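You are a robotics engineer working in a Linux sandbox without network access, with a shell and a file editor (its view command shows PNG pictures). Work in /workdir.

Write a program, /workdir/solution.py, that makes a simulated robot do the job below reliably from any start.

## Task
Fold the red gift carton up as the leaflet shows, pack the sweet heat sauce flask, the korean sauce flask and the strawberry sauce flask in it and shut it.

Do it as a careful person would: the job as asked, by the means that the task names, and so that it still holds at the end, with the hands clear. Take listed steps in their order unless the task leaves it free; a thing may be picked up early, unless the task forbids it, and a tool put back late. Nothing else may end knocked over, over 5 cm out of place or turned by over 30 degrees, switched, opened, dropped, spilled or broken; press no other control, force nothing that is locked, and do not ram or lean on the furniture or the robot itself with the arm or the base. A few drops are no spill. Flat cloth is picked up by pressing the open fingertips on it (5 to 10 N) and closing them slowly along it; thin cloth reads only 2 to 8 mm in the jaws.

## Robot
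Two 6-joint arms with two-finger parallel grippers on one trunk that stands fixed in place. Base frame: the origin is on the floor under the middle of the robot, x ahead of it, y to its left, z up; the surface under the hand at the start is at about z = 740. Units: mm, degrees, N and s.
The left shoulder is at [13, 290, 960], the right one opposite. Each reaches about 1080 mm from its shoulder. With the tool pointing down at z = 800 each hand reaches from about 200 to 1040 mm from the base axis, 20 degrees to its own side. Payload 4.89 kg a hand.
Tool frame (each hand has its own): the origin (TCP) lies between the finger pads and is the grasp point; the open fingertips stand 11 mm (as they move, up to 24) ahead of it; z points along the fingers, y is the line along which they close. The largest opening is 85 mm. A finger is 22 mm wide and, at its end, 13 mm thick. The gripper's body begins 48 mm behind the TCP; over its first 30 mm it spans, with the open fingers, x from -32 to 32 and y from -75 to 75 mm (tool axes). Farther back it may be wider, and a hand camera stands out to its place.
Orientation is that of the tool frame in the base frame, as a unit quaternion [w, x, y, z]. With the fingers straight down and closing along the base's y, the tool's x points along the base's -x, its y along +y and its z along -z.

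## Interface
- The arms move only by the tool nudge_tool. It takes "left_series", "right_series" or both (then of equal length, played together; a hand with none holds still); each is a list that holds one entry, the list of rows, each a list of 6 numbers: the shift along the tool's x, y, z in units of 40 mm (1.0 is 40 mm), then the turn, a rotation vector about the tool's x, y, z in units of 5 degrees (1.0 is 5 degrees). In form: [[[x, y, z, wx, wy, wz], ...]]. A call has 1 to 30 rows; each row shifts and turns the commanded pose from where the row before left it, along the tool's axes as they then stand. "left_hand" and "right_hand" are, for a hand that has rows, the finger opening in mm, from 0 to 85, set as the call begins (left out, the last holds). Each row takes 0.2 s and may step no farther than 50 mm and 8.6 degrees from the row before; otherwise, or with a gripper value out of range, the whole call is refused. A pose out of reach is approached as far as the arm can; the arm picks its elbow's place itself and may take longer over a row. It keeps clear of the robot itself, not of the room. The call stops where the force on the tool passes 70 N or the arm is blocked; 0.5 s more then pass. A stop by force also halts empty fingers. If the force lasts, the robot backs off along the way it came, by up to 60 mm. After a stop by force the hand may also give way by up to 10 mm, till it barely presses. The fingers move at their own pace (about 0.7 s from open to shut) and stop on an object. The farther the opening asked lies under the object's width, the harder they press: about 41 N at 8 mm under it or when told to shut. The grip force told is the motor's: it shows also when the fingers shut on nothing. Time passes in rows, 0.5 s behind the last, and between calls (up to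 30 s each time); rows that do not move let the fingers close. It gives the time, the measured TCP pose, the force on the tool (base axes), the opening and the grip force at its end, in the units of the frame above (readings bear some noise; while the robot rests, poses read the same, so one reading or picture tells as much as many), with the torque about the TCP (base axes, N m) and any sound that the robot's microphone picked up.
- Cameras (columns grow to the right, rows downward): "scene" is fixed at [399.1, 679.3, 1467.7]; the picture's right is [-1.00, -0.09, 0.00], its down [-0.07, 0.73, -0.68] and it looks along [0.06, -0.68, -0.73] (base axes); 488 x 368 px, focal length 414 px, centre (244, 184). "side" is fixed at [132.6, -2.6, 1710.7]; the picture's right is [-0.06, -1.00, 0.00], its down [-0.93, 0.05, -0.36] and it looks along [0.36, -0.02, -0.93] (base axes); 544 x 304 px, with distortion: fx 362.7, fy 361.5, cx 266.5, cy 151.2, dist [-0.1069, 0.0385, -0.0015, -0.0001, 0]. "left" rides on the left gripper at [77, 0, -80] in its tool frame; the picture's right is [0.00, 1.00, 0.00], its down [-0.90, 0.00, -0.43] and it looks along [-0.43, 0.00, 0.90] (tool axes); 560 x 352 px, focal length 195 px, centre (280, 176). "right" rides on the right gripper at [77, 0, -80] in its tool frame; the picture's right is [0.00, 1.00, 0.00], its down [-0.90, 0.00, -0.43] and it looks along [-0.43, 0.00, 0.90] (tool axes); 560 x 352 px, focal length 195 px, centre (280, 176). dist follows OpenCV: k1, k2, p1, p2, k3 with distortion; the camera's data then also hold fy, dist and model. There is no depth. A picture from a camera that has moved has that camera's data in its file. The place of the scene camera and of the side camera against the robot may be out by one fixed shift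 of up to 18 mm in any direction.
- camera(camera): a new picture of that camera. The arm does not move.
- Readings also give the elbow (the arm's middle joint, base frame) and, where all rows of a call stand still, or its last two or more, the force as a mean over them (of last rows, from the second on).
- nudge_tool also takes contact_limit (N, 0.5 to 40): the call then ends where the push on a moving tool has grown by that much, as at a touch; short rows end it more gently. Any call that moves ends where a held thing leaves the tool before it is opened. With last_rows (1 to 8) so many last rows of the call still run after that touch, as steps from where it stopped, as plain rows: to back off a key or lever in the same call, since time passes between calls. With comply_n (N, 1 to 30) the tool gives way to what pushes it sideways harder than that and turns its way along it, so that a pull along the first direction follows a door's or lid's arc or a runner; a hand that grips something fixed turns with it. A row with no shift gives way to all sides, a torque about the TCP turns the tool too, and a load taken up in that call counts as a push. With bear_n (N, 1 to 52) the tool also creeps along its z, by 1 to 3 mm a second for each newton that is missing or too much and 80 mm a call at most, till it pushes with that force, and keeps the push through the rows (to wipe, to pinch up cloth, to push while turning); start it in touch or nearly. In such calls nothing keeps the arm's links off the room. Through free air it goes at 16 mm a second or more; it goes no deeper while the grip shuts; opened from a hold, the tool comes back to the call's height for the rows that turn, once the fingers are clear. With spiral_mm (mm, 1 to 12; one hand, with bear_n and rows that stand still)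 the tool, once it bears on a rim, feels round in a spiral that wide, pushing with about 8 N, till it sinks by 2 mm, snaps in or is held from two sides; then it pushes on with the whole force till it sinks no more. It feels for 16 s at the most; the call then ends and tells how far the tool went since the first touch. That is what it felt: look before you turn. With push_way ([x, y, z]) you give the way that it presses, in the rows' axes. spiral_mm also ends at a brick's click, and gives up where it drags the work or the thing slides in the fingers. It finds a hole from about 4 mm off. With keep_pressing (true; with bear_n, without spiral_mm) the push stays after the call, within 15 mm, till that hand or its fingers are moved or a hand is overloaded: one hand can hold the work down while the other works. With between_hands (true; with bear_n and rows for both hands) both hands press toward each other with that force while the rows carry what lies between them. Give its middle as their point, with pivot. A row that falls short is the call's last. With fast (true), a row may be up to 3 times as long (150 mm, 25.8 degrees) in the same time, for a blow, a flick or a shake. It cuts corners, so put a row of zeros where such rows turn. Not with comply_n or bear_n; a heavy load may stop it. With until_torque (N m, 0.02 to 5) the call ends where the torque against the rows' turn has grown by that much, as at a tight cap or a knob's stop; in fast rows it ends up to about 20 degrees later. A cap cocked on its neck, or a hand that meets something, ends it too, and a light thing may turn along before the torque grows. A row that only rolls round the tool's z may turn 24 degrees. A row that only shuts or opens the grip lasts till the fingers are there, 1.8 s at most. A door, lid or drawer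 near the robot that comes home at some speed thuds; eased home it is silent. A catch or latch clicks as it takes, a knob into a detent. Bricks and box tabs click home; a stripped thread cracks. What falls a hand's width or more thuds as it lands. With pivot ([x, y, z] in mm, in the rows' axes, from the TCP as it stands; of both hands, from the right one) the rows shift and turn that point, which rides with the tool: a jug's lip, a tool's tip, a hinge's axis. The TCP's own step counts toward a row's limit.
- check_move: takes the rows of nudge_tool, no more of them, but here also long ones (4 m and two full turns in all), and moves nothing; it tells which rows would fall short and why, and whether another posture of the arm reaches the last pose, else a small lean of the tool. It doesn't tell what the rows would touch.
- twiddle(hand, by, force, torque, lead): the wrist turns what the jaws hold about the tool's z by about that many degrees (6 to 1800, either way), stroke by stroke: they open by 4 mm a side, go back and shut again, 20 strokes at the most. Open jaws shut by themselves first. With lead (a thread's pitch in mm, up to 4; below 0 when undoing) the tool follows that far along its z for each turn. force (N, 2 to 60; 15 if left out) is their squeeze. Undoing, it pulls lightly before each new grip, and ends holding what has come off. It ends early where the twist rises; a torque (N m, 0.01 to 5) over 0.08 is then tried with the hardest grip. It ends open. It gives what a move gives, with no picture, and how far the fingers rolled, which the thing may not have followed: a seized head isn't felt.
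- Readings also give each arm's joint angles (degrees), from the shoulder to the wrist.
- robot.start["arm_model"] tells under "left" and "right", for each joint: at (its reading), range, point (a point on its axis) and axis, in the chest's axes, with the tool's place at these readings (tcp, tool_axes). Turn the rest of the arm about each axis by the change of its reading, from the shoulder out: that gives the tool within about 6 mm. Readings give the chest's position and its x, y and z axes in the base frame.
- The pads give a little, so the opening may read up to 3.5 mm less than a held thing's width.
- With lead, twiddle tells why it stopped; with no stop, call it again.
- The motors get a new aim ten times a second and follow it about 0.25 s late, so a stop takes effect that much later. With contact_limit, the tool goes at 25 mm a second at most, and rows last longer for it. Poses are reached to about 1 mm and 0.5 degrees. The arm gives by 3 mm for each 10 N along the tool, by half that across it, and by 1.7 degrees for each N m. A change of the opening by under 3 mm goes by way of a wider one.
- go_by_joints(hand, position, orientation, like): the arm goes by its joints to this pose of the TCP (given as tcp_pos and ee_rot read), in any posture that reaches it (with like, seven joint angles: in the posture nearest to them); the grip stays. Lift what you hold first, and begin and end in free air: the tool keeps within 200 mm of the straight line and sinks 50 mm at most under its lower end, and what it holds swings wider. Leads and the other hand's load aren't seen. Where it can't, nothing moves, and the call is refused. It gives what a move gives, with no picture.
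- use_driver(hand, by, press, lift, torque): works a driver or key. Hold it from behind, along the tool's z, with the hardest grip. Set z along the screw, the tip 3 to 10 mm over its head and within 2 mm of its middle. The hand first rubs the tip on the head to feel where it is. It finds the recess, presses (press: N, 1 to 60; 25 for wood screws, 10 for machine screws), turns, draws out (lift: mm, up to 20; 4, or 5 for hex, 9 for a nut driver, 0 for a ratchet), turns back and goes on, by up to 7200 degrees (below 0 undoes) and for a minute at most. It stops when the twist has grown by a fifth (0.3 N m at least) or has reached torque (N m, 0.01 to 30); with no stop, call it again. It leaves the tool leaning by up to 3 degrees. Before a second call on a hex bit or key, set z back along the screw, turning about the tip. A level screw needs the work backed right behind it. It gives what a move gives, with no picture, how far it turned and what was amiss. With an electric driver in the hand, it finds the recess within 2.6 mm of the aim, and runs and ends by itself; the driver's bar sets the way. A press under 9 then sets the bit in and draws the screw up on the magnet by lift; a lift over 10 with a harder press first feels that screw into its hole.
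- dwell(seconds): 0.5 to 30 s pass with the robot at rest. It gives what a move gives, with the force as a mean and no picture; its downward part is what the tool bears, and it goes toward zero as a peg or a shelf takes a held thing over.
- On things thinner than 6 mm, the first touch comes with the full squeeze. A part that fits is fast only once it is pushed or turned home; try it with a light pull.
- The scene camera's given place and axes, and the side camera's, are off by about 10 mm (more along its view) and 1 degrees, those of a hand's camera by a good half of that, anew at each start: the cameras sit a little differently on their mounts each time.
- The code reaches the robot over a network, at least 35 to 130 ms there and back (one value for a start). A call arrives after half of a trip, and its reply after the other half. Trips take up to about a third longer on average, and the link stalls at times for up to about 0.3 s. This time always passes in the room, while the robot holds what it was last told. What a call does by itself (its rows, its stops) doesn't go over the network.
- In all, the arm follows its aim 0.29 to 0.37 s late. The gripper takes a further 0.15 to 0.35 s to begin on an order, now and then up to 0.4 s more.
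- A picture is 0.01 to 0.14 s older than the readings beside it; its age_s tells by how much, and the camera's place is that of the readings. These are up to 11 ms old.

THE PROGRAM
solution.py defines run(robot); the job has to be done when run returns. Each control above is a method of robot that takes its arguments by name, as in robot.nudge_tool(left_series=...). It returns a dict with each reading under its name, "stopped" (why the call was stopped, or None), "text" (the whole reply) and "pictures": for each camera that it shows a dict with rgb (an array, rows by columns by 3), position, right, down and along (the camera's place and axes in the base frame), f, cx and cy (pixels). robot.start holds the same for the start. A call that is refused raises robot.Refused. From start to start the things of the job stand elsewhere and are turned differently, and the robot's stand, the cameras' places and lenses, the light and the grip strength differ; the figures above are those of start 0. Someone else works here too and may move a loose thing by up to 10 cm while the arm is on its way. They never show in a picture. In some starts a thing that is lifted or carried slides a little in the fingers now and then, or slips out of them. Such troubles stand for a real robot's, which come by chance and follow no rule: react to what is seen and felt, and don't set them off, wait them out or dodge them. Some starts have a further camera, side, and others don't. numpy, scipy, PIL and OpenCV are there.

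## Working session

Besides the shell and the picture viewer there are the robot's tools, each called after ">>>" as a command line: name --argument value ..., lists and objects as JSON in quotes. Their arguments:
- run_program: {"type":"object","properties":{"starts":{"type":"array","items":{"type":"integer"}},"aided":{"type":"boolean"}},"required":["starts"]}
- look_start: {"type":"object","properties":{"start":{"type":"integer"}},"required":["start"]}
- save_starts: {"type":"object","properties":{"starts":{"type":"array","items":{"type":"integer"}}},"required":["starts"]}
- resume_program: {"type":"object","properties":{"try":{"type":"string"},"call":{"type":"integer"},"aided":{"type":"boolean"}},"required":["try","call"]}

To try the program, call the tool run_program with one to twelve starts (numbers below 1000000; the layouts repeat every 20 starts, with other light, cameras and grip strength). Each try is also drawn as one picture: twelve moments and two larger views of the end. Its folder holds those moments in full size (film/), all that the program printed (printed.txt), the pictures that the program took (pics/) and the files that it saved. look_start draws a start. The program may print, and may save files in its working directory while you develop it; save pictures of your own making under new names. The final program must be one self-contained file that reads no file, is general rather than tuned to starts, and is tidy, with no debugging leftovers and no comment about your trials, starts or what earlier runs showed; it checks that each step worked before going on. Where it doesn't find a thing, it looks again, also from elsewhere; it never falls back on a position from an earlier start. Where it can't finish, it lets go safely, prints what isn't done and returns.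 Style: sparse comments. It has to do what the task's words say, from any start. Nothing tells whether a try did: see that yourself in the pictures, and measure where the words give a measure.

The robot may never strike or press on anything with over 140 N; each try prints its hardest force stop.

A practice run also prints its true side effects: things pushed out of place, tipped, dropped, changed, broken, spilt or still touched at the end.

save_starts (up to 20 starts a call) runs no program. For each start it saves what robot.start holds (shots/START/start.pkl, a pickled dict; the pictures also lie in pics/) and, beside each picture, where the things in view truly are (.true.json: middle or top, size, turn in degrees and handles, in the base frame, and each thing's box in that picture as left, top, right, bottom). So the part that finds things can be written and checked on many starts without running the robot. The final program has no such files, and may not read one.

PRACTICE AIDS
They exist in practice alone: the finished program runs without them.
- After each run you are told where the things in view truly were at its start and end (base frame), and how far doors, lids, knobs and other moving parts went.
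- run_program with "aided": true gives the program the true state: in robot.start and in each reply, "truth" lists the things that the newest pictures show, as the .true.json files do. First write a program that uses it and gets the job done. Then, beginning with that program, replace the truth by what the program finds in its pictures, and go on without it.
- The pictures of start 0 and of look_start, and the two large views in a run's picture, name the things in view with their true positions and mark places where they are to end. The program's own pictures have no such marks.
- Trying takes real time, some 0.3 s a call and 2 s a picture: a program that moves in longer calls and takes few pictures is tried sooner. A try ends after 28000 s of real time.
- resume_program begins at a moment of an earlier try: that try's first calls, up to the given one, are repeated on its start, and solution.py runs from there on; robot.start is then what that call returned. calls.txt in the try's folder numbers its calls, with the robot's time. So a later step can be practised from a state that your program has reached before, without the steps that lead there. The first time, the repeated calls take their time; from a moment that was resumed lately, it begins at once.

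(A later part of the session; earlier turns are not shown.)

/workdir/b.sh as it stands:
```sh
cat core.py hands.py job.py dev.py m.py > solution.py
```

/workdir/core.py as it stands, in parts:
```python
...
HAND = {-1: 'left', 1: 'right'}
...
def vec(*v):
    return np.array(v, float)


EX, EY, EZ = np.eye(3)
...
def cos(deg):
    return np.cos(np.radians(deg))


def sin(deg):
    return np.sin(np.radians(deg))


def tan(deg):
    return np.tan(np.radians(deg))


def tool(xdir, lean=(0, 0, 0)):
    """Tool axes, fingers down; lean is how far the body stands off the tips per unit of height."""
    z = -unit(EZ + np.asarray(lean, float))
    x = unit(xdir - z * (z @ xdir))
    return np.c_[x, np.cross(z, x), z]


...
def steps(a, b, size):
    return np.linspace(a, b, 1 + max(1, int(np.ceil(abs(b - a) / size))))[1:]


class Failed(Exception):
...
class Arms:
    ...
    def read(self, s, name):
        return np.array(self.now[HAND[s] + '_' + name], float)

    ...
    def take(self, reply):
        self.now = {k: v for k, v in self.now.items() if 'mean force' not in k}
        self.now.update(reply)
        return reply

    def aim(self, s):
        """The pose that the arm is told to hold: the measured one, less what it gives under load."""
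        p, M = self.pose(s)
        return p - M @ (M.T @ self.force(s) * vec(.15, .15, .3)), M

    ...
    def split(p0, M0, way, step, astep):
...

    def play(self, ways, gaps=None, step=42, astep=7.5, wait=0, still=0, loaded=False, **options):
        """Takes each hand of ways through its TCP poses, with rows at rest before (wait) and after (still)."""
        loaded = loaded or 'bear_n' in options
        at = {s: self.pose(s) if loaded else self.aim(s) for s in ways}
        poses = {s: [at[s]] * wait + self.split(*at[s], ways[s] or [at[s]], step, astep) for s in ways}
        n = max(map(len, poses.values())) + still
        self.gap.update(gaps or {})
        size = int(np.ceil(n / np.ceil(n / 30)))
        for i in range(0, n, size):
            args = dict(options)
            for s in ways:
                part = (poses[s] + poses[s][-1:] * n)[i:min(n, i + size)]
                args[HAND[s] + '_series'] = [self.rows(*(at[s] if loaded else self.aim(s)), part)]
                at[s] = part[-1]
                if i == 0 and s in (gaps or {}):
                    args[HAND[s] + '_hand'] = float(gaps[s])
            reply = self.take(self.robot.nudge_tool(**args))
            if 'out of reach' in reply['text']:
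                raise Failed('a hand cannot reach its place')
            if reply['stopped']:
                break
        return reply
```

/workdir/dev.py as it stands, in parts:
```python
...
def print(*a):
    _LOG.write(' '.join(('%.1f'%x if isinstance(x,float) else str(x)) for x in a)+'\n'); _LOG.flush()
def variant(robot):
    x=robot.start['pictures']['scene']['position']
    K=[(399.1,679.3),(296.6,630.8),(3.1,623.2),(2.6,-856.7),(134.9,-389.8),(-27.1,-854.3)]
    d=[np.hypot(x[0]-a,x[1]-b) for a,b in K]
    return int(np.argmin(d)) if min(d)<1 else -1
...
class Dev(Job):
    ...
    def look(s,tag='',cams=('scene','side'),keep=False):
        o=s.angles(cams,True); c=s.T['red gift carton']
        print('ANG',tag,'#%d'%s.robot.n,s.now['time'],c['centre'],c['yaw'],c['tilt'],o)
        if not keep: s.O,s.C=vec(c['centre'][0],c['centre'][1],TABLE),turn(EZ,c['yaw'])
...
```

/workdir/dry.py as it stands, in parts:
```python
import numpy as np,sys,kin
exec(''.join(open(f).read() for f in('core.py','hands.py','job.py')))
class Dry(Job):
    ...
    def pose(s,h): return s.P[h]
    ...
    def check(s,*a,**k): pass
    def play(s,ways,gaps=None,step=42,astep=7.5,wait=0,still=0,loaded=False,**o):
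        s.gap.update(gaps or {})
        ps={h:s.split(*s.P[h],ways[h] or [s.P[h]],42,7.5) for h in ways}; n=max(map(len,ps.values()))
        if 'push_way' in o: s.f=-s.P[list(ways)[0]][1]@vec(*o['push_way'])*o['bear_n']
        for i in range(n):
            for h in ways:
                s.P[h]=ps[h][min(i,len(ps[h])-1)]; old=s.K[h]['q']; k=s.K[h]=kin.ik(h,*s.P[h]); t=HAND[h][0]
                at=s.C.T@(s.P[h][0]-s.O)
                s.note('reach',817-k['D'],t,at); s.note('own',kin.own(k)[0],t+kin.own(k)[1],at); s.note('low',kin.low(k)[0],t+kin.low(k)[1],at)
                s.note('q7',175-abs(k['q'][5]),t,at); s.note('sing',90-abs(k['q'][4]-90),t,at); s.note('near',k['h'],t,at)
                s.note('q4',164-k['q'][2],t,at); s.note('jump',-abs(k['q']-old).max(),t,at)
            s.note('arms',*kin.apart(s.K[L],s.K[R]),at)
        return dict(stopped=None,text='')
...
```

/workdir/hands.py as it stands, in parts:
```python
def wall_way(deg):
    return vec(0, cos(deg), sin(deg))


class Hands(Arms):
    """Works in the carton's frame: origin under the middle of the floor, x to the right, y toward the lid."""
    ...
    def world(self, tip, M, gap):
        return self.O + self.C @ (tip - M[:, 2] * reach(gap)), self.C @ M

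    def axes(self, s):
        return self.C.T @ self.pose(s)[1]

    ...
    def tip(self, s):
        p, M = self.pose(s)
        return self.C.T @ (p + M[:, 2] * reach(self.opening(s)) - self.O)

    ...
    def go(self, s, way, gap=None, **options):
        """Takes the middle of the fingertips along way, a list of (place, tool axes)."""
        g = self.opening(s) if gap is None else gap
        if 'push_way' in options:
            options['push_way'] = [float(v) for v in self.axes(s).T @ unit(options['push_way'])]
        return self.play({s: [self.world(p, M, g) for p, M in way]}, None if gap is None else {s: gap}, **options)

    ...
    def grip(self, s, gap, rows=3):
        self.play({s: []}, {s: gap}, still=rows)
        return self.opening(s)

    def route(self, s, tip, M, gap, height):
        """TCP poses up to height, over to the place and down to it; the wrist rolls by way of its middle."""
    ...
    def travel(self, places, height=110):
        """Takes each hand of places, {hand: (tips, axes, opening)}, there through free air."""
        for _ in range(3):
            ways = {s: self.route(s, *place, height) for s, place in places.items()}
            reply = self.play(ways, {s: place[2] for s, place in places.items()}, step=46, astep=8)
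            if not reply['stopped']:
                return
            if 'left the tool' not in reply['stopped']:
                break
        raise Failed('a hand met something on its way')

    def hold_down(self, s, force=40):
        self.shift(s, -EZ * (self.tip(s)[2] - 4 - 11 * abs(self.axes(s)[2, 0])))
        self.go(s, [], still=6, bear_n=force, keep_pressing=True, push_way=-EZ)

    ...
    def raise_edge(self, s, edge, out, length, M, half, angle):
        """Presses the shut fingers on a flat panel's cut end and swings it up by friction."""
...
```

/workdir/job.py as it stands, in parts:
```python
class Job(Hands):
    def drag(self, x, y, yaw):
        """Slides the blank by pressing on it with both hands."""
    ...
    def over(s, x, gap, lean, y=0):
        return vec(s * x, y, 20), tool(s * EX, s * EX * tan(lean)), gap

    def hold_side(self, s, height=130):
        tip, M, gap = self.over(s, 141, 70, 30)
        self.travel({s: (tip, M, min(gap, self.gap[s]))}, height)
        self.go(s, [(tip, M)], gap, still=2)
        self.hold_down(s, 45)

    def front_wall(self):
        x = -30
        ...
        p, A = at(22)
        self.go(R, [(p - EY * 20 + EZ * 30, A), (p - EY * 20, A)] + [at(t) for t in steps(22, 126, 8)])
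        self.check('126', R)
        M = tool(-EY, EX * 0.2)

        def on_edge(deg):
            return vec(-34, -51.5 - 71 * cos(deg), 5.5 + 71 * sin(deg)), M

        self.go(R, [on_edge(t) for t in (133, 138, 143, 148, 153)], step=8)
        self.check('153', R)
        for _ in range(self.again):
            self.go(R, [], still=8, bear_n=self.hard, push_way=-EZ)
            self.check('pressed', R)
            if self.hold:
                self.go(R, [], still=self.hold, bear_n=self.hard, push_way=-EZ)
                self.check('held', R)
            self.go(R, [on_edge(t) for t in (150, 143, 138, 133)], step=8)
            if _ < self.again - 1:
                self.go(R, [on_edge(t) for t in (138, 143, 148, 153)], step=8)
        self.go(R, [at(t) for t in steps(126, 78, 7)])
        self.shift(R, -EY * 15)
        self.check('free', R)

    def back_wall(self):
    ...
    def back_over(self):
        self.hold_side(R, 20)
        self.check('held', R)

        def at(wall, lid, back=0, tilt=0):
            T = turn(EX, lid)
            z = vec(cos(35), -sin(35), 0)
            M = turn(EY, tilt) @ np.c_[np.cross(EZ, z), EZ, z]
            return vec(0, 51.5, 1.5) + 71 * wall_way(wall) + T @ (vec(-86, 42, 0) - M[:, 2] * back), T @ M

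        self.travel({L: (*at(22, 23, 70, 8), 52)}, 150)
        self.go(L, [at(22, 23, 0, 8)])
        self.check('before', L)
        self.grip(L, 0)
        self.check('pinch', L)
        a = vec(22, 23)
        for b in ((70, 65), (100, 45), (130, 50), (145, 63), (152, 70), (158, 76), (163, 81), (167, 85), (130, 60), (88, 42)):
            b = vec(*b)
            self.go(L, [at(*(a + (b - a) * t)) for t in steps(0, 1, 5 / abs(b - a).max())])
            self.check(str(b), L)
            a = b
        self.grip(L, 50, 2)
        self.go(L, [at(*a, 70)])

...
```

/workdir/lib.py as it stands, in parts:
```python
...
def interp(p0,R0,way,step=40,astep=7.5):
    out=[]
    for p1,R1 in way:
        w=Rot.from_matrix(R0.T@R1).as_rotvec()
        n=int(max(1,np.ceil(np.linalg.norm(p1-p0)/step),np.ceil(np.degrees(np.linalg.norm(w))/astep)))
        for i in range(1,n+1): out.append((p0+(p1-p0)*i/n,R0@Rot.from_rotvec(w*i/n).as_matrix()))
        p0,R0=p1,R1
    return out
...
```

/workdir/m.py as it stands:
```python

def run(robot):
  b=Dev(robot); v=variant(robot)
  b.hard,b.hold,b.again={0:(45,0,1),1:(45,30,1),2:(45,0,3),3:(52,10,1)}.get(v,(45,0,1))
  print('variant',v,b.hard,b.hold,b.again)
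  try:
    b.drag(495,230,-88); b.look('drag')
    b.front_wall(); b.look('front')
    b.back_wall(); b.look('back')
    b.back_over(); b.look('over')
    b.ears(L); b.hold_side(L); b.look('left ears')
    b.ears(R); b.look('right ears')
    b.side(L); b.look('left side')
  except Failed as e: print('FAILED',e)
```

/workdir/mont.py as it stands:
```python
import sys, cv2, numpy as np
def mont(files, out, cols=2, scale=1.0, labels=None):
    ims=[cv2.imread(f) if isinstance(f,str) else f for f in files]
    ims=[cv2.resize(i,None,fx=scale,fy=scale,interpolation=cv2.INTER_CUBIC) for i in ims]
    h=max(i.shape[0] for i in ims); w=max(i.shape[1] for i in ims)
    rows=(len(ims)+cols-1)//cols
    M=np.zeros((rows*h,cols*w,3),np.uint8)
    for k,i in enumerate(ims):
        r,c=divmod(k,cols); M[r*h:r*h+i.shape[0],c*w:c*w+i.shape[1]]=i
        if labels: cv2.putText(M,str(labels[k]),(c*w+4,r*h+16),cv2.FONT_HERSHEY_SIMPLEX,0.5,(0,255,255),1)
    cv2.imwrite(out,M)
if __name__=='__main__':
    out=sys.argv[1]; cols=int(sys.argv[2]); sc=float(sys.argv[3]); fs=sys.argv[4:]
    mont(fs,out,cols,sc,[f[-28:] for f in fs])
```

```bash
cd /workdir
python3 - <<'E'
c=open('core.py').read()
a=c.index("    def play(")
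c=c[:a]+'''    def play(self, ways, gaps=None, step=42, astep=7.5, wait=0, still=0, loaded=False, **options):
        """Takes each hand of ways through its TCP poses, with rows at rest before (wait) and after (still)."""
        loaded = loaded or 'bear_n' in options
        at = {s: self.pose(s) if loaded else self.aim(s) for s in ways}
        poses = {s: [at[s]] * wait + self.split(*at[s], ways[s] or [at[s]], step, astep) for s in ways}
        n = max(map(len, poses.values())) + still
        poses = {s: (poses[s] + poses[s][-1:] * n)[:n] for s in ways}
        self.gap.update(gaps or {})
        done = calls = 0
        while done < n:
            size = int(np.ceil((n - done) / np.ceil((n - done) / 24)))
            args = dict(options)
            for s in ways:
                origin = at[s] if loaded else self.aim(s)
                part = poses[s][done:done + size]
                args[HAND[s] + '_series'] = [self.rows(*origin, self.split(*origin, part[:1], 49, 8.5) + part[1:])]
                at[s] = part[-1]
                if not calls and s in (gaps or {}):
                    args[HAND[s] + '_hand'] = float(gaps[s])
            series = [v[0] for k, v in args.items() if k.endswith('_series')]
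            for rows in series:
                rows += [[0.0] * 6] * (max(map(len, series)) - len(rows))
            reply = self.take(self.robot.nudge_tool(**args))
            calls += 1
            if 'out of reach' in reply['text']:
                raise Failed('a hand cannot reach its place')
            if 'left the tool' in (reply['stopped'] or '') and calls < 12:
                row = re.search(r'row (\\d+)', reply['stopped'])
                done += min(size - 1, max(0, int(row.group(1)) - 2)) if row else 0
                at = {s: self.pose(s) for s in ways}
            elif reply['stopped']:
                break
            else:
                done += size
        return reply
'''
c=c.replace("import numpy as np","import re\n\nimport numpy as np",1)
open('core.py','w').write(c)

h=open('hands.py').read()
a=h.index("        for _ in range(3):\n            ways"); b=h.index("    def hold_down")
h=h[:a]+'''        ways = {s: self.route(s, *place, height) for s, place in places.items()}
        if self.play(ways, {s: place[2] for s, place in places.items()}, step=46, astep=8)['stopped']:
            raise Failed('a hand met something on its way')

'''+h[b:]
h=h.replace("self.go(s, [], still=6, bear_n=force, keep_pressing=True, push_way=-EZ)","self.go(s, [], still=10, bear_n=force, keep_pressing=True, push_way=-EZ)")
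open('hands.py','w').write(h)

j=open('job.py').read()
j=j.replace("tip, M, gap = self.over(s, 141, 70, 30)","tip, M, gap = self.over(s, 142, 76, 30)").replace("        self.hold_down(s, 45)\n\n    def front","        self.hold_down(s, 50)\n\n    def front")
a=j.index("        self.go(R, [on_edge(t) for t in (133"); b=j.index("        self.go(R, [at(t) for t in steps(126, 78")
j=j[:a]+'''        self.go(R, [on_edge(t) for t in (133, 138, 143, 148, 153)], step=8)
        self.go(R, [], still=16, bear_n=self.hard, push_way=-EZ)
        self.check('pressed', R)
        self.go(R, [on_edge(t) for t in (150, 143, 138, 133)], step=8)
'''+j[b:]
a=j.index("        a = vec(22, 23)")
j=j[:a]+'''
        def sweep(*stations):
            way = []
            for a, b in zip(stations, stations[1:]):
                a, b = vec(*a), vec(*b)
                way += [at(*(a + (b - a) * t)) for t in steps(0, 1, 6 / abs(b - a).max())]
            return way

        A = tool(EY, vec(0.25, 0.12, 0))

        def on_wall(deg):
            return self.behind(vec(30, 51.5, 1.5), wall_way(deg), wall_way(deg - 90), 0, 61, A), A

        self.go(L, sweep((22, 23), (70, 66), (112, 105), (144, 114)))
        self.check('over', L)
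        aside = vec(175, 0, 40), self.axes(R)
        behind = on_wall(144)[0] + vec(0, 45, 30), A
        self.go(R, [aside])
        self.travel({R: (vec(175, 60, 90), A, 0)}, 60)
        self.go(R, [behind, (on_wall(144)[0] + vec(0, 6, 8), A), on_wall(144)], step=25)
        self.check('on wall', R, ('left', 'right'))
        self.grip(L, 10, 1)
        angles = (147, 150, 153, 156, 159, 162, 165)
        self.play({L: [self.world(*at(t, 115), 10) for t in angles], R: [self.world(*on_wall(t), 0) for t in angles]})
        self.check('both', R, ('left', 'right'))
        self.go(R, [], still=14, bear_n=52, push_way=-EZ)
        self.check('pressed', R, ('left', 'right'))
        angles = (160, 155, 150, 145, 140)
        self.play({L: [self.world(*at(t, 114), 10) for t in angles], R: [self.world(*on_wall(t), 0) for t in angles]}, still=2)
        self.grip(L, 0)
        self.check('regrip', L, ('left', 'right'))
        self.go(R, [behind, (vec(175, 60, 90), A)])
        self.travel({R: (*aside, 76)}, 60)
        self.hold_side(R, 10)
        self.go(L, sweep((140, 114), (112, 100), (88, 80), (88, 10), (88, 46)))
        self.check('back', L)
        self.grip(L, 50, 2)
        self.go(L, [at(88, 46, 80)])

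    def ears(self, s):
        for f in (-1, 1):
            def at(deg):
                u, n = vec(s * cos(deg), -f * sin(deg), 0), vec(s * sin(deg), f * cos(deg), 0)
                out = np.interp(deg, (10, 60, 100, 160), (0.95, 0.45, 0.3, 0.05))
                A = tool(-s * EX, s * EX * out - f * EY * np.interp(deg, (110, 165), (0, 0.35)))
                z = np.interp(deg, (50, 78, 102, 135), (14, 38, 42, 14))
                r = np.interp(deg, (70, 90, 105, 135), (31, 22, 21, 28))
                return self.behind(vec(80 * s, 51.5 * f, z), u, n, 0, r, A) + EZ * 7 * out, A

            p, A = at(10)
            first = vec(104 * s, 118 * f, p[2])
            self.travel({s: (first + s * EX * 45, A, 0)})
            self.go(s, [(first, A), (vec(108 * s, 75 * f, p[2]), A)], step=15)
            a = 10
            for b in (78, 104, 170):
                self.go(s, [at(t) for t in steps(a, b, 7)], step=10)
                self.check('ear %d' % b, s)
                a = b
            self.go(s, [at(t) for t in steps(170, 80, 11)] + [(at(80)[0] + s * EX * 25, at(80)[1])], step=12)
            self.check('free', s)

    def right_walls(self):
        A = tool(-EY, vec(0.3, -0.45, 0))
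        push = lambda deg: (self.behind(vec(30, -51.5, 1.5), vec(0, -cos(deg), sin(deg)), vec(0, -sin(deg), -cos(deg)), 71, 58, A), A)
        self.travel({R: (*push(62), 0)})
        self.go(R, [push(78)], step=8)
        self.go(R, [push(95)], step=2.5, contact_limit=3)
        self.check('front', R)
        self.go(R, [push(75)], step=8)
        B = tool(EZ, EX * tan(68))
        self.travel({R: (vec(160, 88, 70), B, 0)}, 130)
        self.go(R, [(vec(66, 88, 32), B), (vec(66, 75, 32), B)], step=20)
        self.go(R, [(vec(66, 62.5, 32), B)], step=1.5, contact_limit=4)
        self.check('back', R)
        self.go(R, [(vec(66, 78, 32), B), (vec(160, 78, 70), B)], step=20)

    def side(self, s):
        out = s * EX
        M = tool(out, -out * tan(1))
        self.travel({-s: self.over(-s, 18, 0, 15), s: (out * 246.5 + EZ * 15, M, 28)}, 130)
        self.hold_down(-s, 45)
        self.raise_edge(s, out * 229.5, out, 75, M, 11, 60)
        self.roll(s)

    def roll(self, s):
        out = s * EX

        def u(deg):
            return out * cos(deg) + EZ * sin(deg)

        def at(root, top, lean, gap, r=45):
            A = tool(-EY, out * tan(lean))
            hinge = out * 83.3 + EZ * 1.5 + 70.8 * u(root) + 7 * u(root + top / 4)
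            p = self.behind(hinge, u(root + top), u(root + top - 90), 68, r, A, 6.5 if gap else 13)
            return p + (u(-lean) * (gap / 2 + 6.5) if gap else 0), A

        def sweep(a, b, gap):
            a, b = vec(*a), vec(*b)
            self.go(s, [at(*(a + (b - a) * t), gap) for t in steps(0, 1, 7 / abs(b - a).max())], step=15)
            self.check(str(b), s)

        p, A = at(0, 22, 35, 0)
        p[2] = max(p[2], 11)
        self.travel({s: (p + out * 25, A, 0)}, 60)
        self.go(s, [(p, A)], step=15)
        sweep((0, 22, 35), (14, 48, 35), 0)
        sweep((14, 48, 35), (44, 58, 22), 0)
        self.go(s, [at(48, 58, 22, 66)], 66, still=3)
        self.check('open', s)
        sweep((48, 58, 22), (86, 68, 26), 66)
        A = self.axes(-s)
        self.go(-s, [(self.tip(-s) + EZ * 6, A), (-out * 45 + EZ * 90, A), (-out * 130 + EZ * 130, A)])
        self.check('alone', s)
        sweep((86, 68, 26), (90, 92, 20), 66)
        self.go(s, [(out * 63 + EZ * 60, tool(-EY, out * tan(16)))], 48, step=6)
        self.check('narrow', s)
        M = tool(-EY)
        self.go(s, [(out * 62 + EZ * 36, M)], step=6)
        self.check('down', s)
        for gap in (36, 22, 14):
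            self.go(s, [(out * (86.5 - gap / 2) + EZ * 34, M)], gap, still=2)
        self.check('gap 14', s)
        self.go(s, [(out * 79.8 + EZ * 34, M)], 0, still=3)
        self.check('shut', s)
        M = tool(-EY, -EY * tan(25))
        self.grip(s, 16)
        self.go(s, [(out * 79.8 + EZ * 24 + EY * 25, M)], step=6)
        self.grip(s, 10)
        self.check('gap 10', s)
        for force in (12, 25, 45):
            self.go(s, [], still=8, bear_n=force, keep_pressing=True, push_way=-EZ)
            self.check('pressed', s)
        self.grip(s, 0)
        self.check('shut', s)
        self.go(s, [(out * 66 + EZ * 24 + EY * 25, M)], 48, step=4)
        self.go(s, [(out * 60 + EZ * 100, M)], 64, step=12)
        self.check('open', s)
'''
open('job.py','w').write(j)
open('m.py','w').write('''
def run(robot):
  b=Dev(robot); v=variant(robot)
  b.hard=45
  try:
    b.drag(495,230,-88); b.look('drag')
    b.front_wall(); b.look('front')
    b.back_wall(); b.look('back')
    b.back_over(); b.look('over')
    b.ears(L); b.hold_side(L); b.look('left ears')
    b.ears(R); b.look('right ears')
    b.right_walls(); b.look('walls')
    b.side(L); b.look('left side')
    b.side(R); b.look('right side')
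  except Failed as e: print('FAILED',e)
''')
E
./b.sh; python3 dry.py 'front_wall();back_wall();back_over();ears(L);hold_side(L);ears(R);right_walls();side(L);side(R)' '[(489,213,-87),(560,130,-80),(480,370,-80)]'
```

```text
(489, 213, -87)
  front_wall 
  back_wall( 
  back_over( low 12 lknuck@-102,165,51
  ears(L)    
  hold_side( 
  ears(R)    
  right_wall low 23 rbox@88,75,41  sing 23 r@182,88,79
  side(L)    sing 23 r@182,78,114
  side(R)    
(560, 130, -80)
  front_wall 
  back_wall( 
  back_over( low 12 lknuck@-102,165,51  q7 0 r@180,62,113
  ears(L)    
  hold_side( 
  ears(R)    
  right_wall low 23 rbox@88,88,41  sing 22 r@88,88,41
  side(L)    sing 23 r@182,77,114
  side(R)    
(480, 370, -80)
  front_wall 
  back_wall( 
  back_over( reach -28 r@35,126,182  low 12 lknuck@-102,165,51
  ears(L)    
  hold_side( 
  ears(R)    
  right_wall low 16 rw2@88,62,41
  side(L)    
  side(R)    
```

```bash
cd /workdir && python3 - <<'E'
j=open('job.py').read()
j=j.replace("A = tool(EY, vec(0.25, 0.12, 0))","A = tool(vec(0.5, 0.87, 0), vec(0.25, 0.1, 0))").replace("wall_way(deg - 90), 0, 61, A)","wall_way(deg - 90), 61, 61, A)")
open('job.py','w').write(j)
E
./b.sh; python3 dry.py 'front_wall();back_wall();back_over()' '[(489,213,-87),(560,130,-80),(480,370,-80)]'; python3 - <<'E'
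import sys; sys.path.insert(0,'/workdir')
import os; os.chdir('/workdir')
from dry import *
A = tool(vec(0.5, 0.87, 0), vec(0.25, 0.1, 0))
for deg in (140,144,155,165):
    p=Hands.behind(vec(30, 51.5, 1.5), wall_way(deg), wall_way(deg - 90), 61, 61, A)
    cs=[p+A@vec(x,y,0) for x in(-11,11) for y in(-13,13)]
    print(deg,p.round(1),[(round((c-vec(0,51.5,1.5))@wall_way(deg),1),round((c-vec(0,51.5,1.5))@wall_way(deg-90),1)) for c in cs])
E
```

```text
(489, 213, -87)
  front_wall 
  back_wall( 
  back_over( low 12 lknuck@-102,165,51
(560, 130, -80)
  front_wall 
  back_wall( 
  back_over( low 12 lknuck@-102,165,51
(480, 370, -80)
  front_wall 
  back_wall( 
  back_over( low 12 lknuck@-102,165,51
140 [30.  21.5 41.9] [(np.float64(54.2), np.float64(13.0)), (np.float64(61.2), np.float64(1.5)), (np.float64(36.8), np.float64(21.8)), (np.float64(43.8), np.float64(10.3))]
144 [30.  18.6 38.7] [(np.float64(53.6), np.float64(12.5)), (np.float64(61.4), np.float64(1.5)), (np.float64(35.6), np.float64(20.1)), (np.float64(43.4), np.float64(9.1))]
155 [30.  10.6 29.6] [(np.float64(53.6), np.float64(10.8)), (np.float64(63.3), np.float64(1.5)), (np.float64(34.4), np.float64(14.8)), (np.float64(44.2), np.float64(5.5))]
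165 [30.   0.7 20.9] [(np.float64(58.2), np.float64(8.9)), (np.float64(69.5), np.float64(1.5)), (np.float64(38.7), np.float64(9.6)), (np.float64(49.9), np.float64(2.2))]
```

```bash
cd /workdir && python3 - <<'E'
j=open('job.py').read()
j=j.replace("            return self.behind(vec(30, 51.5, 1.5), wall_way(deg), wall_way(deg - 90), 61, 61, A), A","            r = np.interp(deg, (150, 165), (61, 54))\n            return self.behind(vec(30, 51.5, 1.5), wall_way(deg), wall_way(deg - 90), r, r, A), A")
open('job.py','w').write(j)
E
./b.sh
```

```text
(no output)
```

>>> run_program --starts '[0,20,60]' --aided true

```text
start 0: the program ran to its end; ended at 170 s after 103 calls; force stops 0; side effects: table is still touched; gift box right side is still touched; gift box right roll is still touched; picture: runs/027_start0/film.png
truly, at the start (base frame, mm): red gift carton middle [472.0, 132.0, 741.0], turned -77.0 degrees; sweet heat sauce flask middle [569.0, -274.0, 752.0], turned 79.0 degrees; red gift carton inside top [476.0, 133.0, 743.0], turned -77.0 degrees; korean sauce flask middle [490.0, -254.0, 752.0], turned 72.0 degrees; strawberry sauce flask middle [410.0, -234.0, 752.0], turned 78.0 degrees; gift carton leaflet middle [803.0, -158.0, 873.0], turned -85.0 degrees; red gift carton right back ear middle [578.0, 52.0, 741.0], turned to 0.0 degrees (shut 90.0, open 0.0); red gift carton back wall middle [557.0, 152.0, 741.0], turned to -0.0 degrees (shut 90.0, open 0.0); red gift carton right outer wall middle [499.0, 16.0, 741.0], turned to 0.0 degrees (shut 90.0, open 0.0); red gift carton right lid wing middle [661.0, 76.0, 741.0], turned to 0.0 degrees (shut 90.0, open 0.0); red gift carton lid middle [640.0, 171.0, 741.0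], turned to -0.0 degrees (shut 90.0, open 0.0); cream flask tray middle [489.0, -257.0, 747.0], turned 76.0 degrees; red gift carton right wall top middle [507.0, -21.0, 741.0], turned to -0.0 degrees (shut 90.0, open 0.0); red gift carton left back ear middle [532.0, 252.0, 741.0], turned to 0.0 degrees (shut 90.0, open 0.0); red gift carton right inner wall middle [516.0, -58.0, 741.0], turned to -0.0 degrees (shut 90.0, open 0.0); red gift carton right front ear middle [412.0, 13.0, 741.0], turned to -0.0 degrees (shut 90.0, open 0.0)
truly, at the end (base frame, mm): red gift carton middle [470.0, 211.0, 743.0], turned -81.0 degrees; sweet heat sauce flask middle [569.0, -274.0, 752.0], turned 79.0 degrees; red gift carton inside top [474.0, 211.0, 744.0], turned -81.0 degrees; korean sauce flask middle [490.0, -254.0, 752.0], turned 72.0 degrees; strawberry sauce flask middle [410.0, -234.0, 752.0], turned 78.0 degrees; red gift carton right wall top middle [494.0, 55.0, 741.0], turned to 0.7 degrees (shut 90.0, open 0.0); red gift carton right outer wall middle [488.0, 93.0, 742.0], turned to 0.3 degrees (shut 90.0, open 0.0); red gift carton right inner wall middle [500.0, 17.0, 742.0], turned to 1.2 degrees (shut 90.0, open 0.0); red gift carton right back ear middle [559.0, 121.0, 767.0], turned to -7.8 degrees (shut 90.0, open 0.0); red gift carton left front ear middle [390.0, 296.0, 778.0], turned to -40.3 degrees (shut 90.0, open 0.0); red gift carton right front ear middle [420.0, 104.0, 776.0], turned to -40.4 degrees (shut 90.0, open 0.0); red gift carton left wall top middle [445.0, 366.0, 742.0], turned to 0.4 degrees (shut 90.0, open 0.0); red gift carton left inner wall middle [439.0, 404.0, 742.0], turned to -0.1 degrees (shut 90.0, open 0.0); red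 gift carton left outer wall middle [451.0, 328.0, 743.0], turned to -1.7 degrees (shut 90.0, open 0.0); red gift carton right lid wing middle [606.0, 132.0, 839.0], turned to 0.1 degrees (shut 90.0, open 0.0); red gift carton back wall middle [541.0, 222.0, 772.0], turned to 53.9 degrees (shut 90.0, open 0.0)
truly, parts that move: red gift carton right back ear turns from 90 (shut) to 0 (open) degrees: 0 at the start, -37.3 to 0.1 on the way, -7.8 at the end; red gift carton back wall turns from 90 (shut) to 0 (open) degrees: -0 at the start, -0 to 149.6 on the way, 53.9 at the end; red gift carton right outer wall turns from 90 (shut) to 0 (open) degrees: 0 at the start, -10.9 to 3.7 on the way, 0.3 at the end; red gift carton right lid wing turns from 90 (shut) to 0 (open) degrees: 0 at the start, 0 to 0.1 on the way, 0.1 at the end; red gift carton lid turns from 90 (shut) to 0 (open) degrees: -0 at the start, -22.5 to 6.7 on the way, -0.6 at the end; red gift carton right wall top turns from 90 (shut) to 0 (open) degrees: -0 at the start, -0 to 12.4 on the way, 0.7 at the end; red gift carton left back ear turns from 90 (shut) to 0 (open) degrees: 0 at the start, -37.3 to 0.9 on the way, -14.2 at the end; red gift carton right inner wall turns from 90 (shut) to 0 (open) degrees: -0 at the start, -0.1 to 2.3 on the way, 1.2 at the end

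start 20: the program ran to its end; ended at 167 s after 102 calls; force stops 0; side effects: table is still touched; gift box right side is still touched; picture: runs/027_start20/film.png
truly, at the start (base frame, mm): red gift carton middle [472.0, 133.0, 741.0], turned -77.0 degrees; sweet heat sauce flask middle [569.0, -274.0, 752.0], turned 79.0 degrees; red gift carton inside top [475.0, 133.0, 743.0], turned -77.0 degrees; korean sauce flask middle [490.0, -254.0, 752.0], turned 72.0 degrees; strawberry sauce flask middle [410.0, -233.0, 752.0], turned 78.0 degrees; gift carton leaflet middle [803.0, -158.0, 873.0], turned -85.0 degrees; red gift carton lid middle [640.0, 172.0, 741.0], turned to -0.0 degrees (shut 90.0, open 0.0); red gift carton right lid wing middle [661.0, 76.0, 741.0], turned to 0.0 degrees (shut 90.0, open 0.0); red gift carton back wall middle [556.0, 152.0, 741.0], turned to -0.0 degrees (shut 90.0, open 0.0); red gift carton tuck flap middle [719.0, 190.0, 741.0], turned to -0.0 degrees (shut 90.0, open 0.0); red gift carton right back ear middle [578.0, 52.0, 741.0], turned to 0.0 degrees (shut 90.0, open 0.0); red gift carton left lid wing middle [617.0, 267.0, 741.0], turned to 0.0 degrees (shut 90.0, open 0.0); red gift carton left back ear middle [532.0, 252.0, 741.0], turned to 0.0 degrees (shut 90.0, open 0.0); cream flask tray middle [489.0, -256.0, 747.0], turned 76.0 degrees; red gift carton right outer wall middle [499.0, 17.0, 741.0], turned to 0.0 degrees (shut 90.0, open 0.0); red gift carton right wall top middle [507.0, -21.0, 741.0], turned to -0.0 degrees (shut 90.0, open 0.0)
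truly, at the end (base frame, mm): red gift carton middle [480.0, 214.0, 742.0], turned -83.0 degrees; sweet heat sauce flask middle [569.0, -274.0, 752.0], turned 79.0 degrees; red gift carton inside top [484.0, 214.0, 743.0], turned -83.0 degrees; korean sauce flask middle [490.0, -254.0, 752.0], turned 72.0 degrees; strawberry sauce flask middle [410.0, -233.0, 752.0], turned 78.0 degrees; red gift carton right wall top middle [499.0, 57.0, 741.0], turned to 2.0 degrees (shut 90.0, open 0.0); red gift carton right outer wall middle [494.0, 95.0, 741.0], turned to -0.1 degrees (shut 90.0, open 0.0); red gift carton right inner wall middle [503.0, 19.0, 743.0], turned to 0.5 degrees (shut 90.0, open 0.0); red gift carton left front ear middle [404.0, 304.0, 775.0], turned to -33.3 degrees (shut 90.0, open 0.0); red gift carton right back ear middle [561.0, 122.0, 772.0], turned to -29.0 degrees (shut 90.0, open 0.0); red gift carton right front ear middle [424.0, 109.0, 775.0], turned to -39.9 degrees (shut 90.0, open 0.0); red gift carton left outer wall middle [467.0, 332.0, 742.0], turned to -0.3 degrees (shut 90.0, open 0.0); red gift carton left wall top middle [462.0, 370.0, 742.0], turned to 0.7 degrees (shut 90.0, open 0.0); red gift carton right lid wing middle [587.0, 127.0, 851.0], turned to 0.0 degrees (shut 90.0, open 0.0); red gift carton left inner wall middle [458.0, 408.0, 742.0], turned to -0.0 degrees (shut 90.0, open 0.0); red gift carton front wall middle [428.0, 207.0, 777.0], turned to 87.2 degrees (shut 90.0, open 0.0)
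truly, parts that move: red gift carton lid turns from 90 (shut) to 0 (open) degrees: -0 at the start, -28.7 to 5.9 on the way, -22.2 at the end; red gift carton right lid wing turns from 90 (shut) to 0 (open) degrees: 0 at the start, 0 to 0 on the way, 0 at the end; red gift carton back wall turns from 90 (shut) to 0 (open) degrees: -0 at the start, -0 to 158.3 on the way, 77 at the end; red gift carton tuck flap turns from 90 (shut) to 0 (open) degrees: -0 at the start, -0 to -0 on the way, -0 at the end; red gift carton right back ear turns from 90 (shut) to 0 (open) degrees: 0 at the start, -66.1 to 0.1 on the way, -29 at the end; red gift carton left lid wing turns from 90 (shut) to 0 (open) degrees: 0 at the start, -7 to 9.7 on the way, -1.1 at the end; red gift carton left back ear turns from 90 (shut) to 0 (open) degrees: 0 at the start, -66.1 to 0.8 on the way, -31.2 at the end; red gift carton right outer wall turns from 90 (shut) to 0 (open) degrees: 0 at the start, -10 to 0.1 on the way, -0.1 at the end

start 60: the program ran to its end; ended at 359 s after 209 calls; force stops 0; side effects: table is still touched; gift box left front ear is still touched; picture: runs/027_start60/film.png
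truly, at the start (base frame, mm): red gift carton middle [472.0, 133.0, 741.0], turned -77.0 degrees; sweet heat sauce flask middle [569.0, -274.0, 752.0], turned 79.0 degrees; red gift carton inside top [475.0, 133.0, 743.0], turned -77.0 degrees; korean sauce flask middle [490.0, -254.0, 752.0], turned 72.0 degrees; strawberry sauce flask middle [410.0, -233.0, 752.0], turned 78.0 degrees; red gift carton tuck flap middle [719.0, 190.0, 741.0], turned to -0.0 degrees (shut 90.0, open 0.0); red gift carton lid middle [640.0, 172.0, 741.0], turned to -0.0 degrees (shut 90.0, open 0.0); red gift carton left lid wing middle [617.0, 267.0, 741.0], turned to 0.0 degrees (shut 90.0, open 0.0); red gift carton right lid wing middle [661.0, 76.0, 741.0], turned to 0.0 degrees (shut 90.0, open 0.0); red gift carton back wall middle [556.0, 152.0, 741.0], turned to -0.0 degrees (shut 90.0, open 0.0); red gift carton left back ear middle [532.0, 252.0, 741.0], turned to 0.0 degrees (shut 90.0, open 0.0); red gift carton right back ear middle [578.0, 52.0, 741.0], turned to 0.0 degrees (shut 90.0, open 0.0); gift carton leaflet middle [803.0, -158.0, 873.0], turned -85.0 degrees; red gift carton left outer wall middle [445.0, 248.0, 741.0], turned to 0.0 degrees (shut 90.0, open 0.0); cream flask tray middle [489.0, -256.0, 747.0], turned 76.0 degrees; red gift carton right outer wall middle [499.0, 17.0, 741.0], turned to 0.0 degrees (shut 90.0, open 0.0)
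truly, at the end (base frame, mm): red gift carton middle [206.0, 245.0, 737.0], turned -90.0 degrees; sweet heat sauce flask middle [569.0, -274.0, 752.0], turned 79.0 degrees; red gift carton inside top [209.0, 245.0, 735.0], turned -90.0 degrees; korean sauce flask middle [490.0, -254.0, 752.0], turned 72.0 degrees; strawberry sauce flask middle [410.0, -233.0, 752.0], turned 78.0 degrees; red gift carton tuck flap middle [420.0, 245.0, 786.0], turned to 0.9 degrees (shut 90.0, open 0.0); red gift carton left lid wing middle [343.0, 343.0, 758.0], turned to 1.2 degrees (shut 90.0, open 0.0); red gift carton right lid wing middle [343.0, 147.0, 758.0], turned to 1.1 degrees (shut 90.0, open 0.0); red gift carton lid middle [344.0, 245.0, 757.0], turned to -16.4 degrees (shut 90.0, open 0.0); red gift carton left back ear middle [272.0, 346.0, 711.0], turned to -22.8 degrees (shut 90.0, open 0.0); red gift carton right back ear middle [254.0, 158.0, 736.0], turned to 70.3 degrees (shut 90.0, open 0.0); red gift carton back wall middle [268.0, 245.0, 719.0], turned to 85.4 degrees (shut 90.0, open 0.0); red gift carton left inner wall middle [208.0, 441.0, 739.0], turned to 1.0 degrees (shut 90.0, open 0.0); red gift carton left wall top middle [206.0, 403.0, 738.0], turned to 1.0 degrees (shut 90.0, open 0.0); red gift carton left outer wall middle [206.0, 364.0, 737.0], turned to 0.4 degrees (shut 90.0, open 0.0); red gift carton left front ear middle [186.0, 337.0, 813.0], turned to -59.2 degrees (shut 90.0, open 0.0)
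truly, parts that move: red gift carton tuck flap turns from 90 (shut) to 0 (open) degrees: -0 at the start, -0 to 1 on the way, 0.9 at the end; red gift carton lid turns from 90 (shut) to 0 (open) degrees: -0 at the start, -28.4 to 8.3 on the way, -16.4 at the end; red gift carton left lid wing turns from 90 (shut) to 0 (open) degrees: 0 at the start, -8.9 to 12.4 on the way, 1.2 at the end; red gift carton right lid wing turns from 90 (shut) to 0 (open) degrees: 0 at the start, -5.2 to 1.2 on the way, 1.1 at the end; red gift carton back wall turns from 90 (shut) to 0 (open) degrees: -0 at the start, -0.1 to 157.5 on the way, 85.4 at the end; red gift carton left back ear turns from 90 (shut) to 0 (open) degrees: 0 at the start, -60.5 to 0.8 on the way, -22.8 at the end; red gift carton right back ear turns from 90 (shut) to 0 (open) degrees: 0 at the start, -60.5 to 138.3 on the way, 70.3 at the end; red gift carton left outer wall turns from 90 (shut) to 0 (open) degrees: 0 at the start, -2.8 to 2.4 on the way, 0.4 at the end
```

```bash
cd /workdir; for s in 0 20 60; do echo == $s; sed -n '/^pressed/,/ANG left ears/p' runs/027_start$s/log.txt | egrep -v '^(raised|pinch|before)' | cut -c1-150 | head -24; done; python3 mont.py v/a.png 4 0.75 runs/027_start0/film/0[4-9]* runs/027_start0/film/1*
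```

```text
== 0
pressed r [-34.2  22.1  19.3] F [ 1.   6.2 35. ] g 0.0 | -1 1 -85  fw=166 lfe=-79 rfe=-79
free r [-28.3 -89.2  51.1] F [-0.3  0.8 -0.9] g 0.0 | -1 1 -85  fw=93 lfe=-40 rfe=-40
ANG front #40 65.7 [495.0, 215.0, 742.0] -85.0 0 fw=93 lfe=-40 lwt=2 rfe=-40
   STOP stopped in row 3 (left hand): the held thing left the tool; the commanded pose is now the measured one
free l [-108.2  131.3  104.3] F [ 0.3 -0.4  1.1] g 85.2 | 0 2 -86  bw=19 llw=0 l=0
ANG back #55 92.5 [498.0, 215.0, 741.0] -86.0 0 bw=19 fw=93 lfe=-40 rfe=-40
held r [141.4   2.    6.9] F [-0.6 -4.9 39. ] g 82.0 | 0 0 -86  rwt=2
over l [-85.2 -22.   85.1] F [-11.2   5.8   7. ] g 3.3 | 0 -2 -85 t1 lbe=-4 llw=1 low=-2 l=-22 rbe=-5
   STOP stopped in row 2 (right hand): the held thing left the tool; the commanded pose is now the measured one
on wall r [30.2 21.2 37. ] F [-2.   3.5  2.9] g 0.0 | 5 -7 -85  bw=136 lbe=-2 llw=-1 low=0 l=-20 rbe=-2
both r [29.6 10.6 27.8] F [-1.4  5.2 14. ] g 0.0 | 4 -15 -89  bw=144 lbe=-12 llw=2 l=-17 rbe=-12
   STOP stopped in row 15 (left hand): the held thing left the tool; the commanded pose is now the measured one
pressed r [28.9 11.3 20.3] F [ 1.9  2.4 13.2] g 0.0 | 4 -17 -89  bw=150 lbe=-34 llw=-8 l=-19 rbe=-34
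regrip l [-85.6 -21.5  86.7] F [0.1 0.  0.2] g 3.1 | 3 -31 -85  bw=116 lbe=-16 llw=0 l=-4 rbe=-16
   STOP stopped in row 7 (right hand): the held thing left the tool; the commanded pose is now the measured one
   STOP stopped in row 3 (right hand): the held thing left the tool; the commanded pose is now the measured one
   STOP stopped in row 1 (right hand): the held thing left the tool; the commanded pose is now the measured one
back l [-86.1  81.9 101.9] F [-2.  -2.8 -1.2] g 3.1 | 4 -29 -81 t7 bw=46 llw=-9 l=0 rbe=-8 riw=2 row=-5 rwt=10
ANG over #102 167.6 [470.0, 211.0, 743.0] -81.0 1 bw=54 fw=92 lbe=-14 rbe=-8 rfe=-40
   TXT left hand out of reach, approached as far as the arm can: row 9 (row 9: the arm would meet the robot's body; short by 27.0 mm and 0.0 degrees)
FAILED a hand cannot reach its place
== 20
pressed r [-34.9  21.8  19.6] F [ 2.4  6.8 34.5] g 0.0 | -1 2 -85  fw=166 lfe=-79 rfe=-79
free r [-27.8 -90.2  51.1] F [0.7 0.4 0.3] g 0.0 | -1 2 -85  fw=92 lfe=-40 rfe=-40
ANG front #40 65.4 [496.0, 215.0, 742.0] -85.0 0 fw=92 lfe=-40 lwt=2 rfe=-40
   STOP stopped in row 3 (left hand): the held thing left the tool; the commanded pose is now the measured one
free l [-108.7  133.2  104.5] F [ 0.7 -0.3  0.1] g 85.1 | 0 1 -85  bw=19 llw=1 l=0
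ANG back #55 91.6 [497.0, 216.0, 741.0] -85.0 0 bw=19 fw=92 lfe=-40 rfe=-40
held r [142.2   2.3   6.4] F [-2.8 -5.1 38.1] g 87.5 | 1 0 -85  rwt=2
over l [-84.4 -20.7  83.6] F [ 4.   0.8 12.7] g 3.4 | 1 0 -85  lbe=-4 llw=0 l=-22 rbe=-4
   STOP stopped in row 2 (right hand): the held thing left the tool; the commanded pose is now the measured one
on wall r [30.2 18.1 39.2] F [-0.7  2.2  1.1] g 0.0 | 1 -4 -87  bw=138 llw=2
both r [29.5 10.8 29.7] F [ 1.8  2.5 19.7] g 0.0 | 1 -5 -88  bw=147 fw=90 lbe=-20 llw=5 l=-16 rbe=-20
   STOP stopped in row 15 (left hand): the held thing left the tool; the commanded pose is now the measured one
pressed r [28.9  9.9 19.6] F [ 1.1 -1.2 10. ] g 0.0 | 1 -5 -88  bw=158 fw=85 lbe=-63 lfe=-33 llw=-6 l=-27 rbe=-63
   STOP stopped in row 4 (left hand): the held thing left the tool; the commanded pose is now the measured one
regrip l [-85.4 -20.1  85. ] F [0.1 0.4 1.5] g 3.4 | 0 -14 -88  bw=132 fw=87 lbe=-32 llw=3 l=-18 rbe=-32
back l [-84.9  82.8 101.9] F [ 0.2 -1.3 -2.1] g 2.9 | 1 -17 -83 t2 bw=68 llw=-2 l=-22 rbe=-30 row=-3 rwt=5
ANG over #100 162.9 [480.0, 214.0, 742.0] -83.0 0 bw=77 fw=87 lbe=-31 l=-22 rbe=-29 rfe=-40 rwt=2
   TXT left hand out of reach, approached as far as the arm can: row 3 (row 3: the arm would meet the robot's body; short by 8.0 mm and 0.0 degrees)
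FAILED a hand cannot reach its place
== 60
pressed r [-35.1  21.5  19.2] F [ 3.5  6.8 34.6] g 0.1 | -1 2 -85  fw=166 lfe=-79 rfe=-79
free r [-27.  -90.3  50. ] F [ 0.3 -0.4  0.1] g 0.1 | -1 2 -85  fw=92 lfe=-40 rfe=-40
ANG front #40 65.5 [496.0, 214.0, 742.0] -85.0 0 fw=92 lfe=-40 lwt=2 rfe=-40
   STOP stopped in row 3 (left hand): the held thing left the tool; the commanded pose is now the measured one
   STOP stopped in row 12 (left hand): the held thing left the tool; the commanded pose is now the measured one
free l [-108.2  134.   106. ] F [1.3 0.6 0.2] g 84.9 | 0 3 -86  
ANG back #56 93.4 [499.0, 215.0, 741.0] -86.0 0 bw=20 fw=92 lfe=-40 rfe=-40
held r [142.    1.2   6.5] F [-2.2 -5.  38.1] g 87.4 | 0 -1 -86  rwt=2
over l [-84.3 -21.5  85.3] F [ 4.8  0.7 10. ] g 3.6 | 0 -2 -85 t1 lbe=-3 llw=0 l=-21 rbe=-2 row=-3 rwt=4
   STOP stopped in row 2 (right hand): the held thing left the tool; the commanded pose is now the measured one
on wall r [30.  18.4 39.1] F [-0.6  0.3 -0.1] g 0.0 | 0 -6 -88  bw=136 llw=3 row=-1
both r [29.3  9.7 27.5] F [ 1.6  2.3 15.3] g 0.0 | 0 -7 -89  bw=148 fw=86 lbe=-24 lfe=-38 l=-18 rbe=-24
   STOP stopped in row 14 (left hand): the held thing left the tool; the commanded pose is now the measured one
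pressed r [28.4 10.3 17.9] F [ 1.8  0.3 16.9] g 0.0 | 0 -7 -89  bw=158 lbe=-60 lfe=-35 llw=-9 l=-28 rbe=-60
   STOP stopped in row 3 (left hand): the held thing left the tool; the commanded pose is now the measured one
regrip l [-86.3 -19.8  86.3] F [0.3 0.2 1.6] g 3.1 | 0 -18 -89  bw=129 fw=80 lbe=-30 llw=3 lwt=1 l=-15 rbe=-30
back l [-85.7  82.  102.4] F [ 2.6 -1.4 -1.5] g 2.5 | -1 -23 -84 t3 bw=62 llw=-3 rbe=-22 row=-3 rwt=6
ANG over #101 166.1 [475.0, 215.0, 742.0] -84.0 0 bw=73 fw=80 lbe=-28 rbe=-22 rfe=-40 rwt=2
ear 78 l [-98.8 -36.5  42.1] F [-2.   0.1 -0.6] g 0.0 | 5 20 -90 t4 fw=97 lfe=-74 row=3
ear 104 l [-88.1 -18.2  42.1] F [-5.5 -1.3  0.6] g 0.0 | 5 20 -90 t3 fw=112 lbe=-27 lfe=-96
ear 170 l [-64.  -33.   16.6] F [-13.5  -0.3   5.3] g 0.0 | 26 0 -82  fw=152 lfe=-107 rfe=-48 row=0
free l [-120.   -36.2   39.9] F [ 0.3 -0.4  0.2] g 0.0 | 26 1 -82  lfe=-63 rfe=-40
ear 78 l [-98.1  37.2  42.2] F [ 0.6 -0.7  0. ] g 0.0 | 26 1 -82  llw=-1
ear 104 l [-86.8  18.4  41.5] F [ 0.4 -0.1 -0.4] g 0.0 | 26 1 -82  
```

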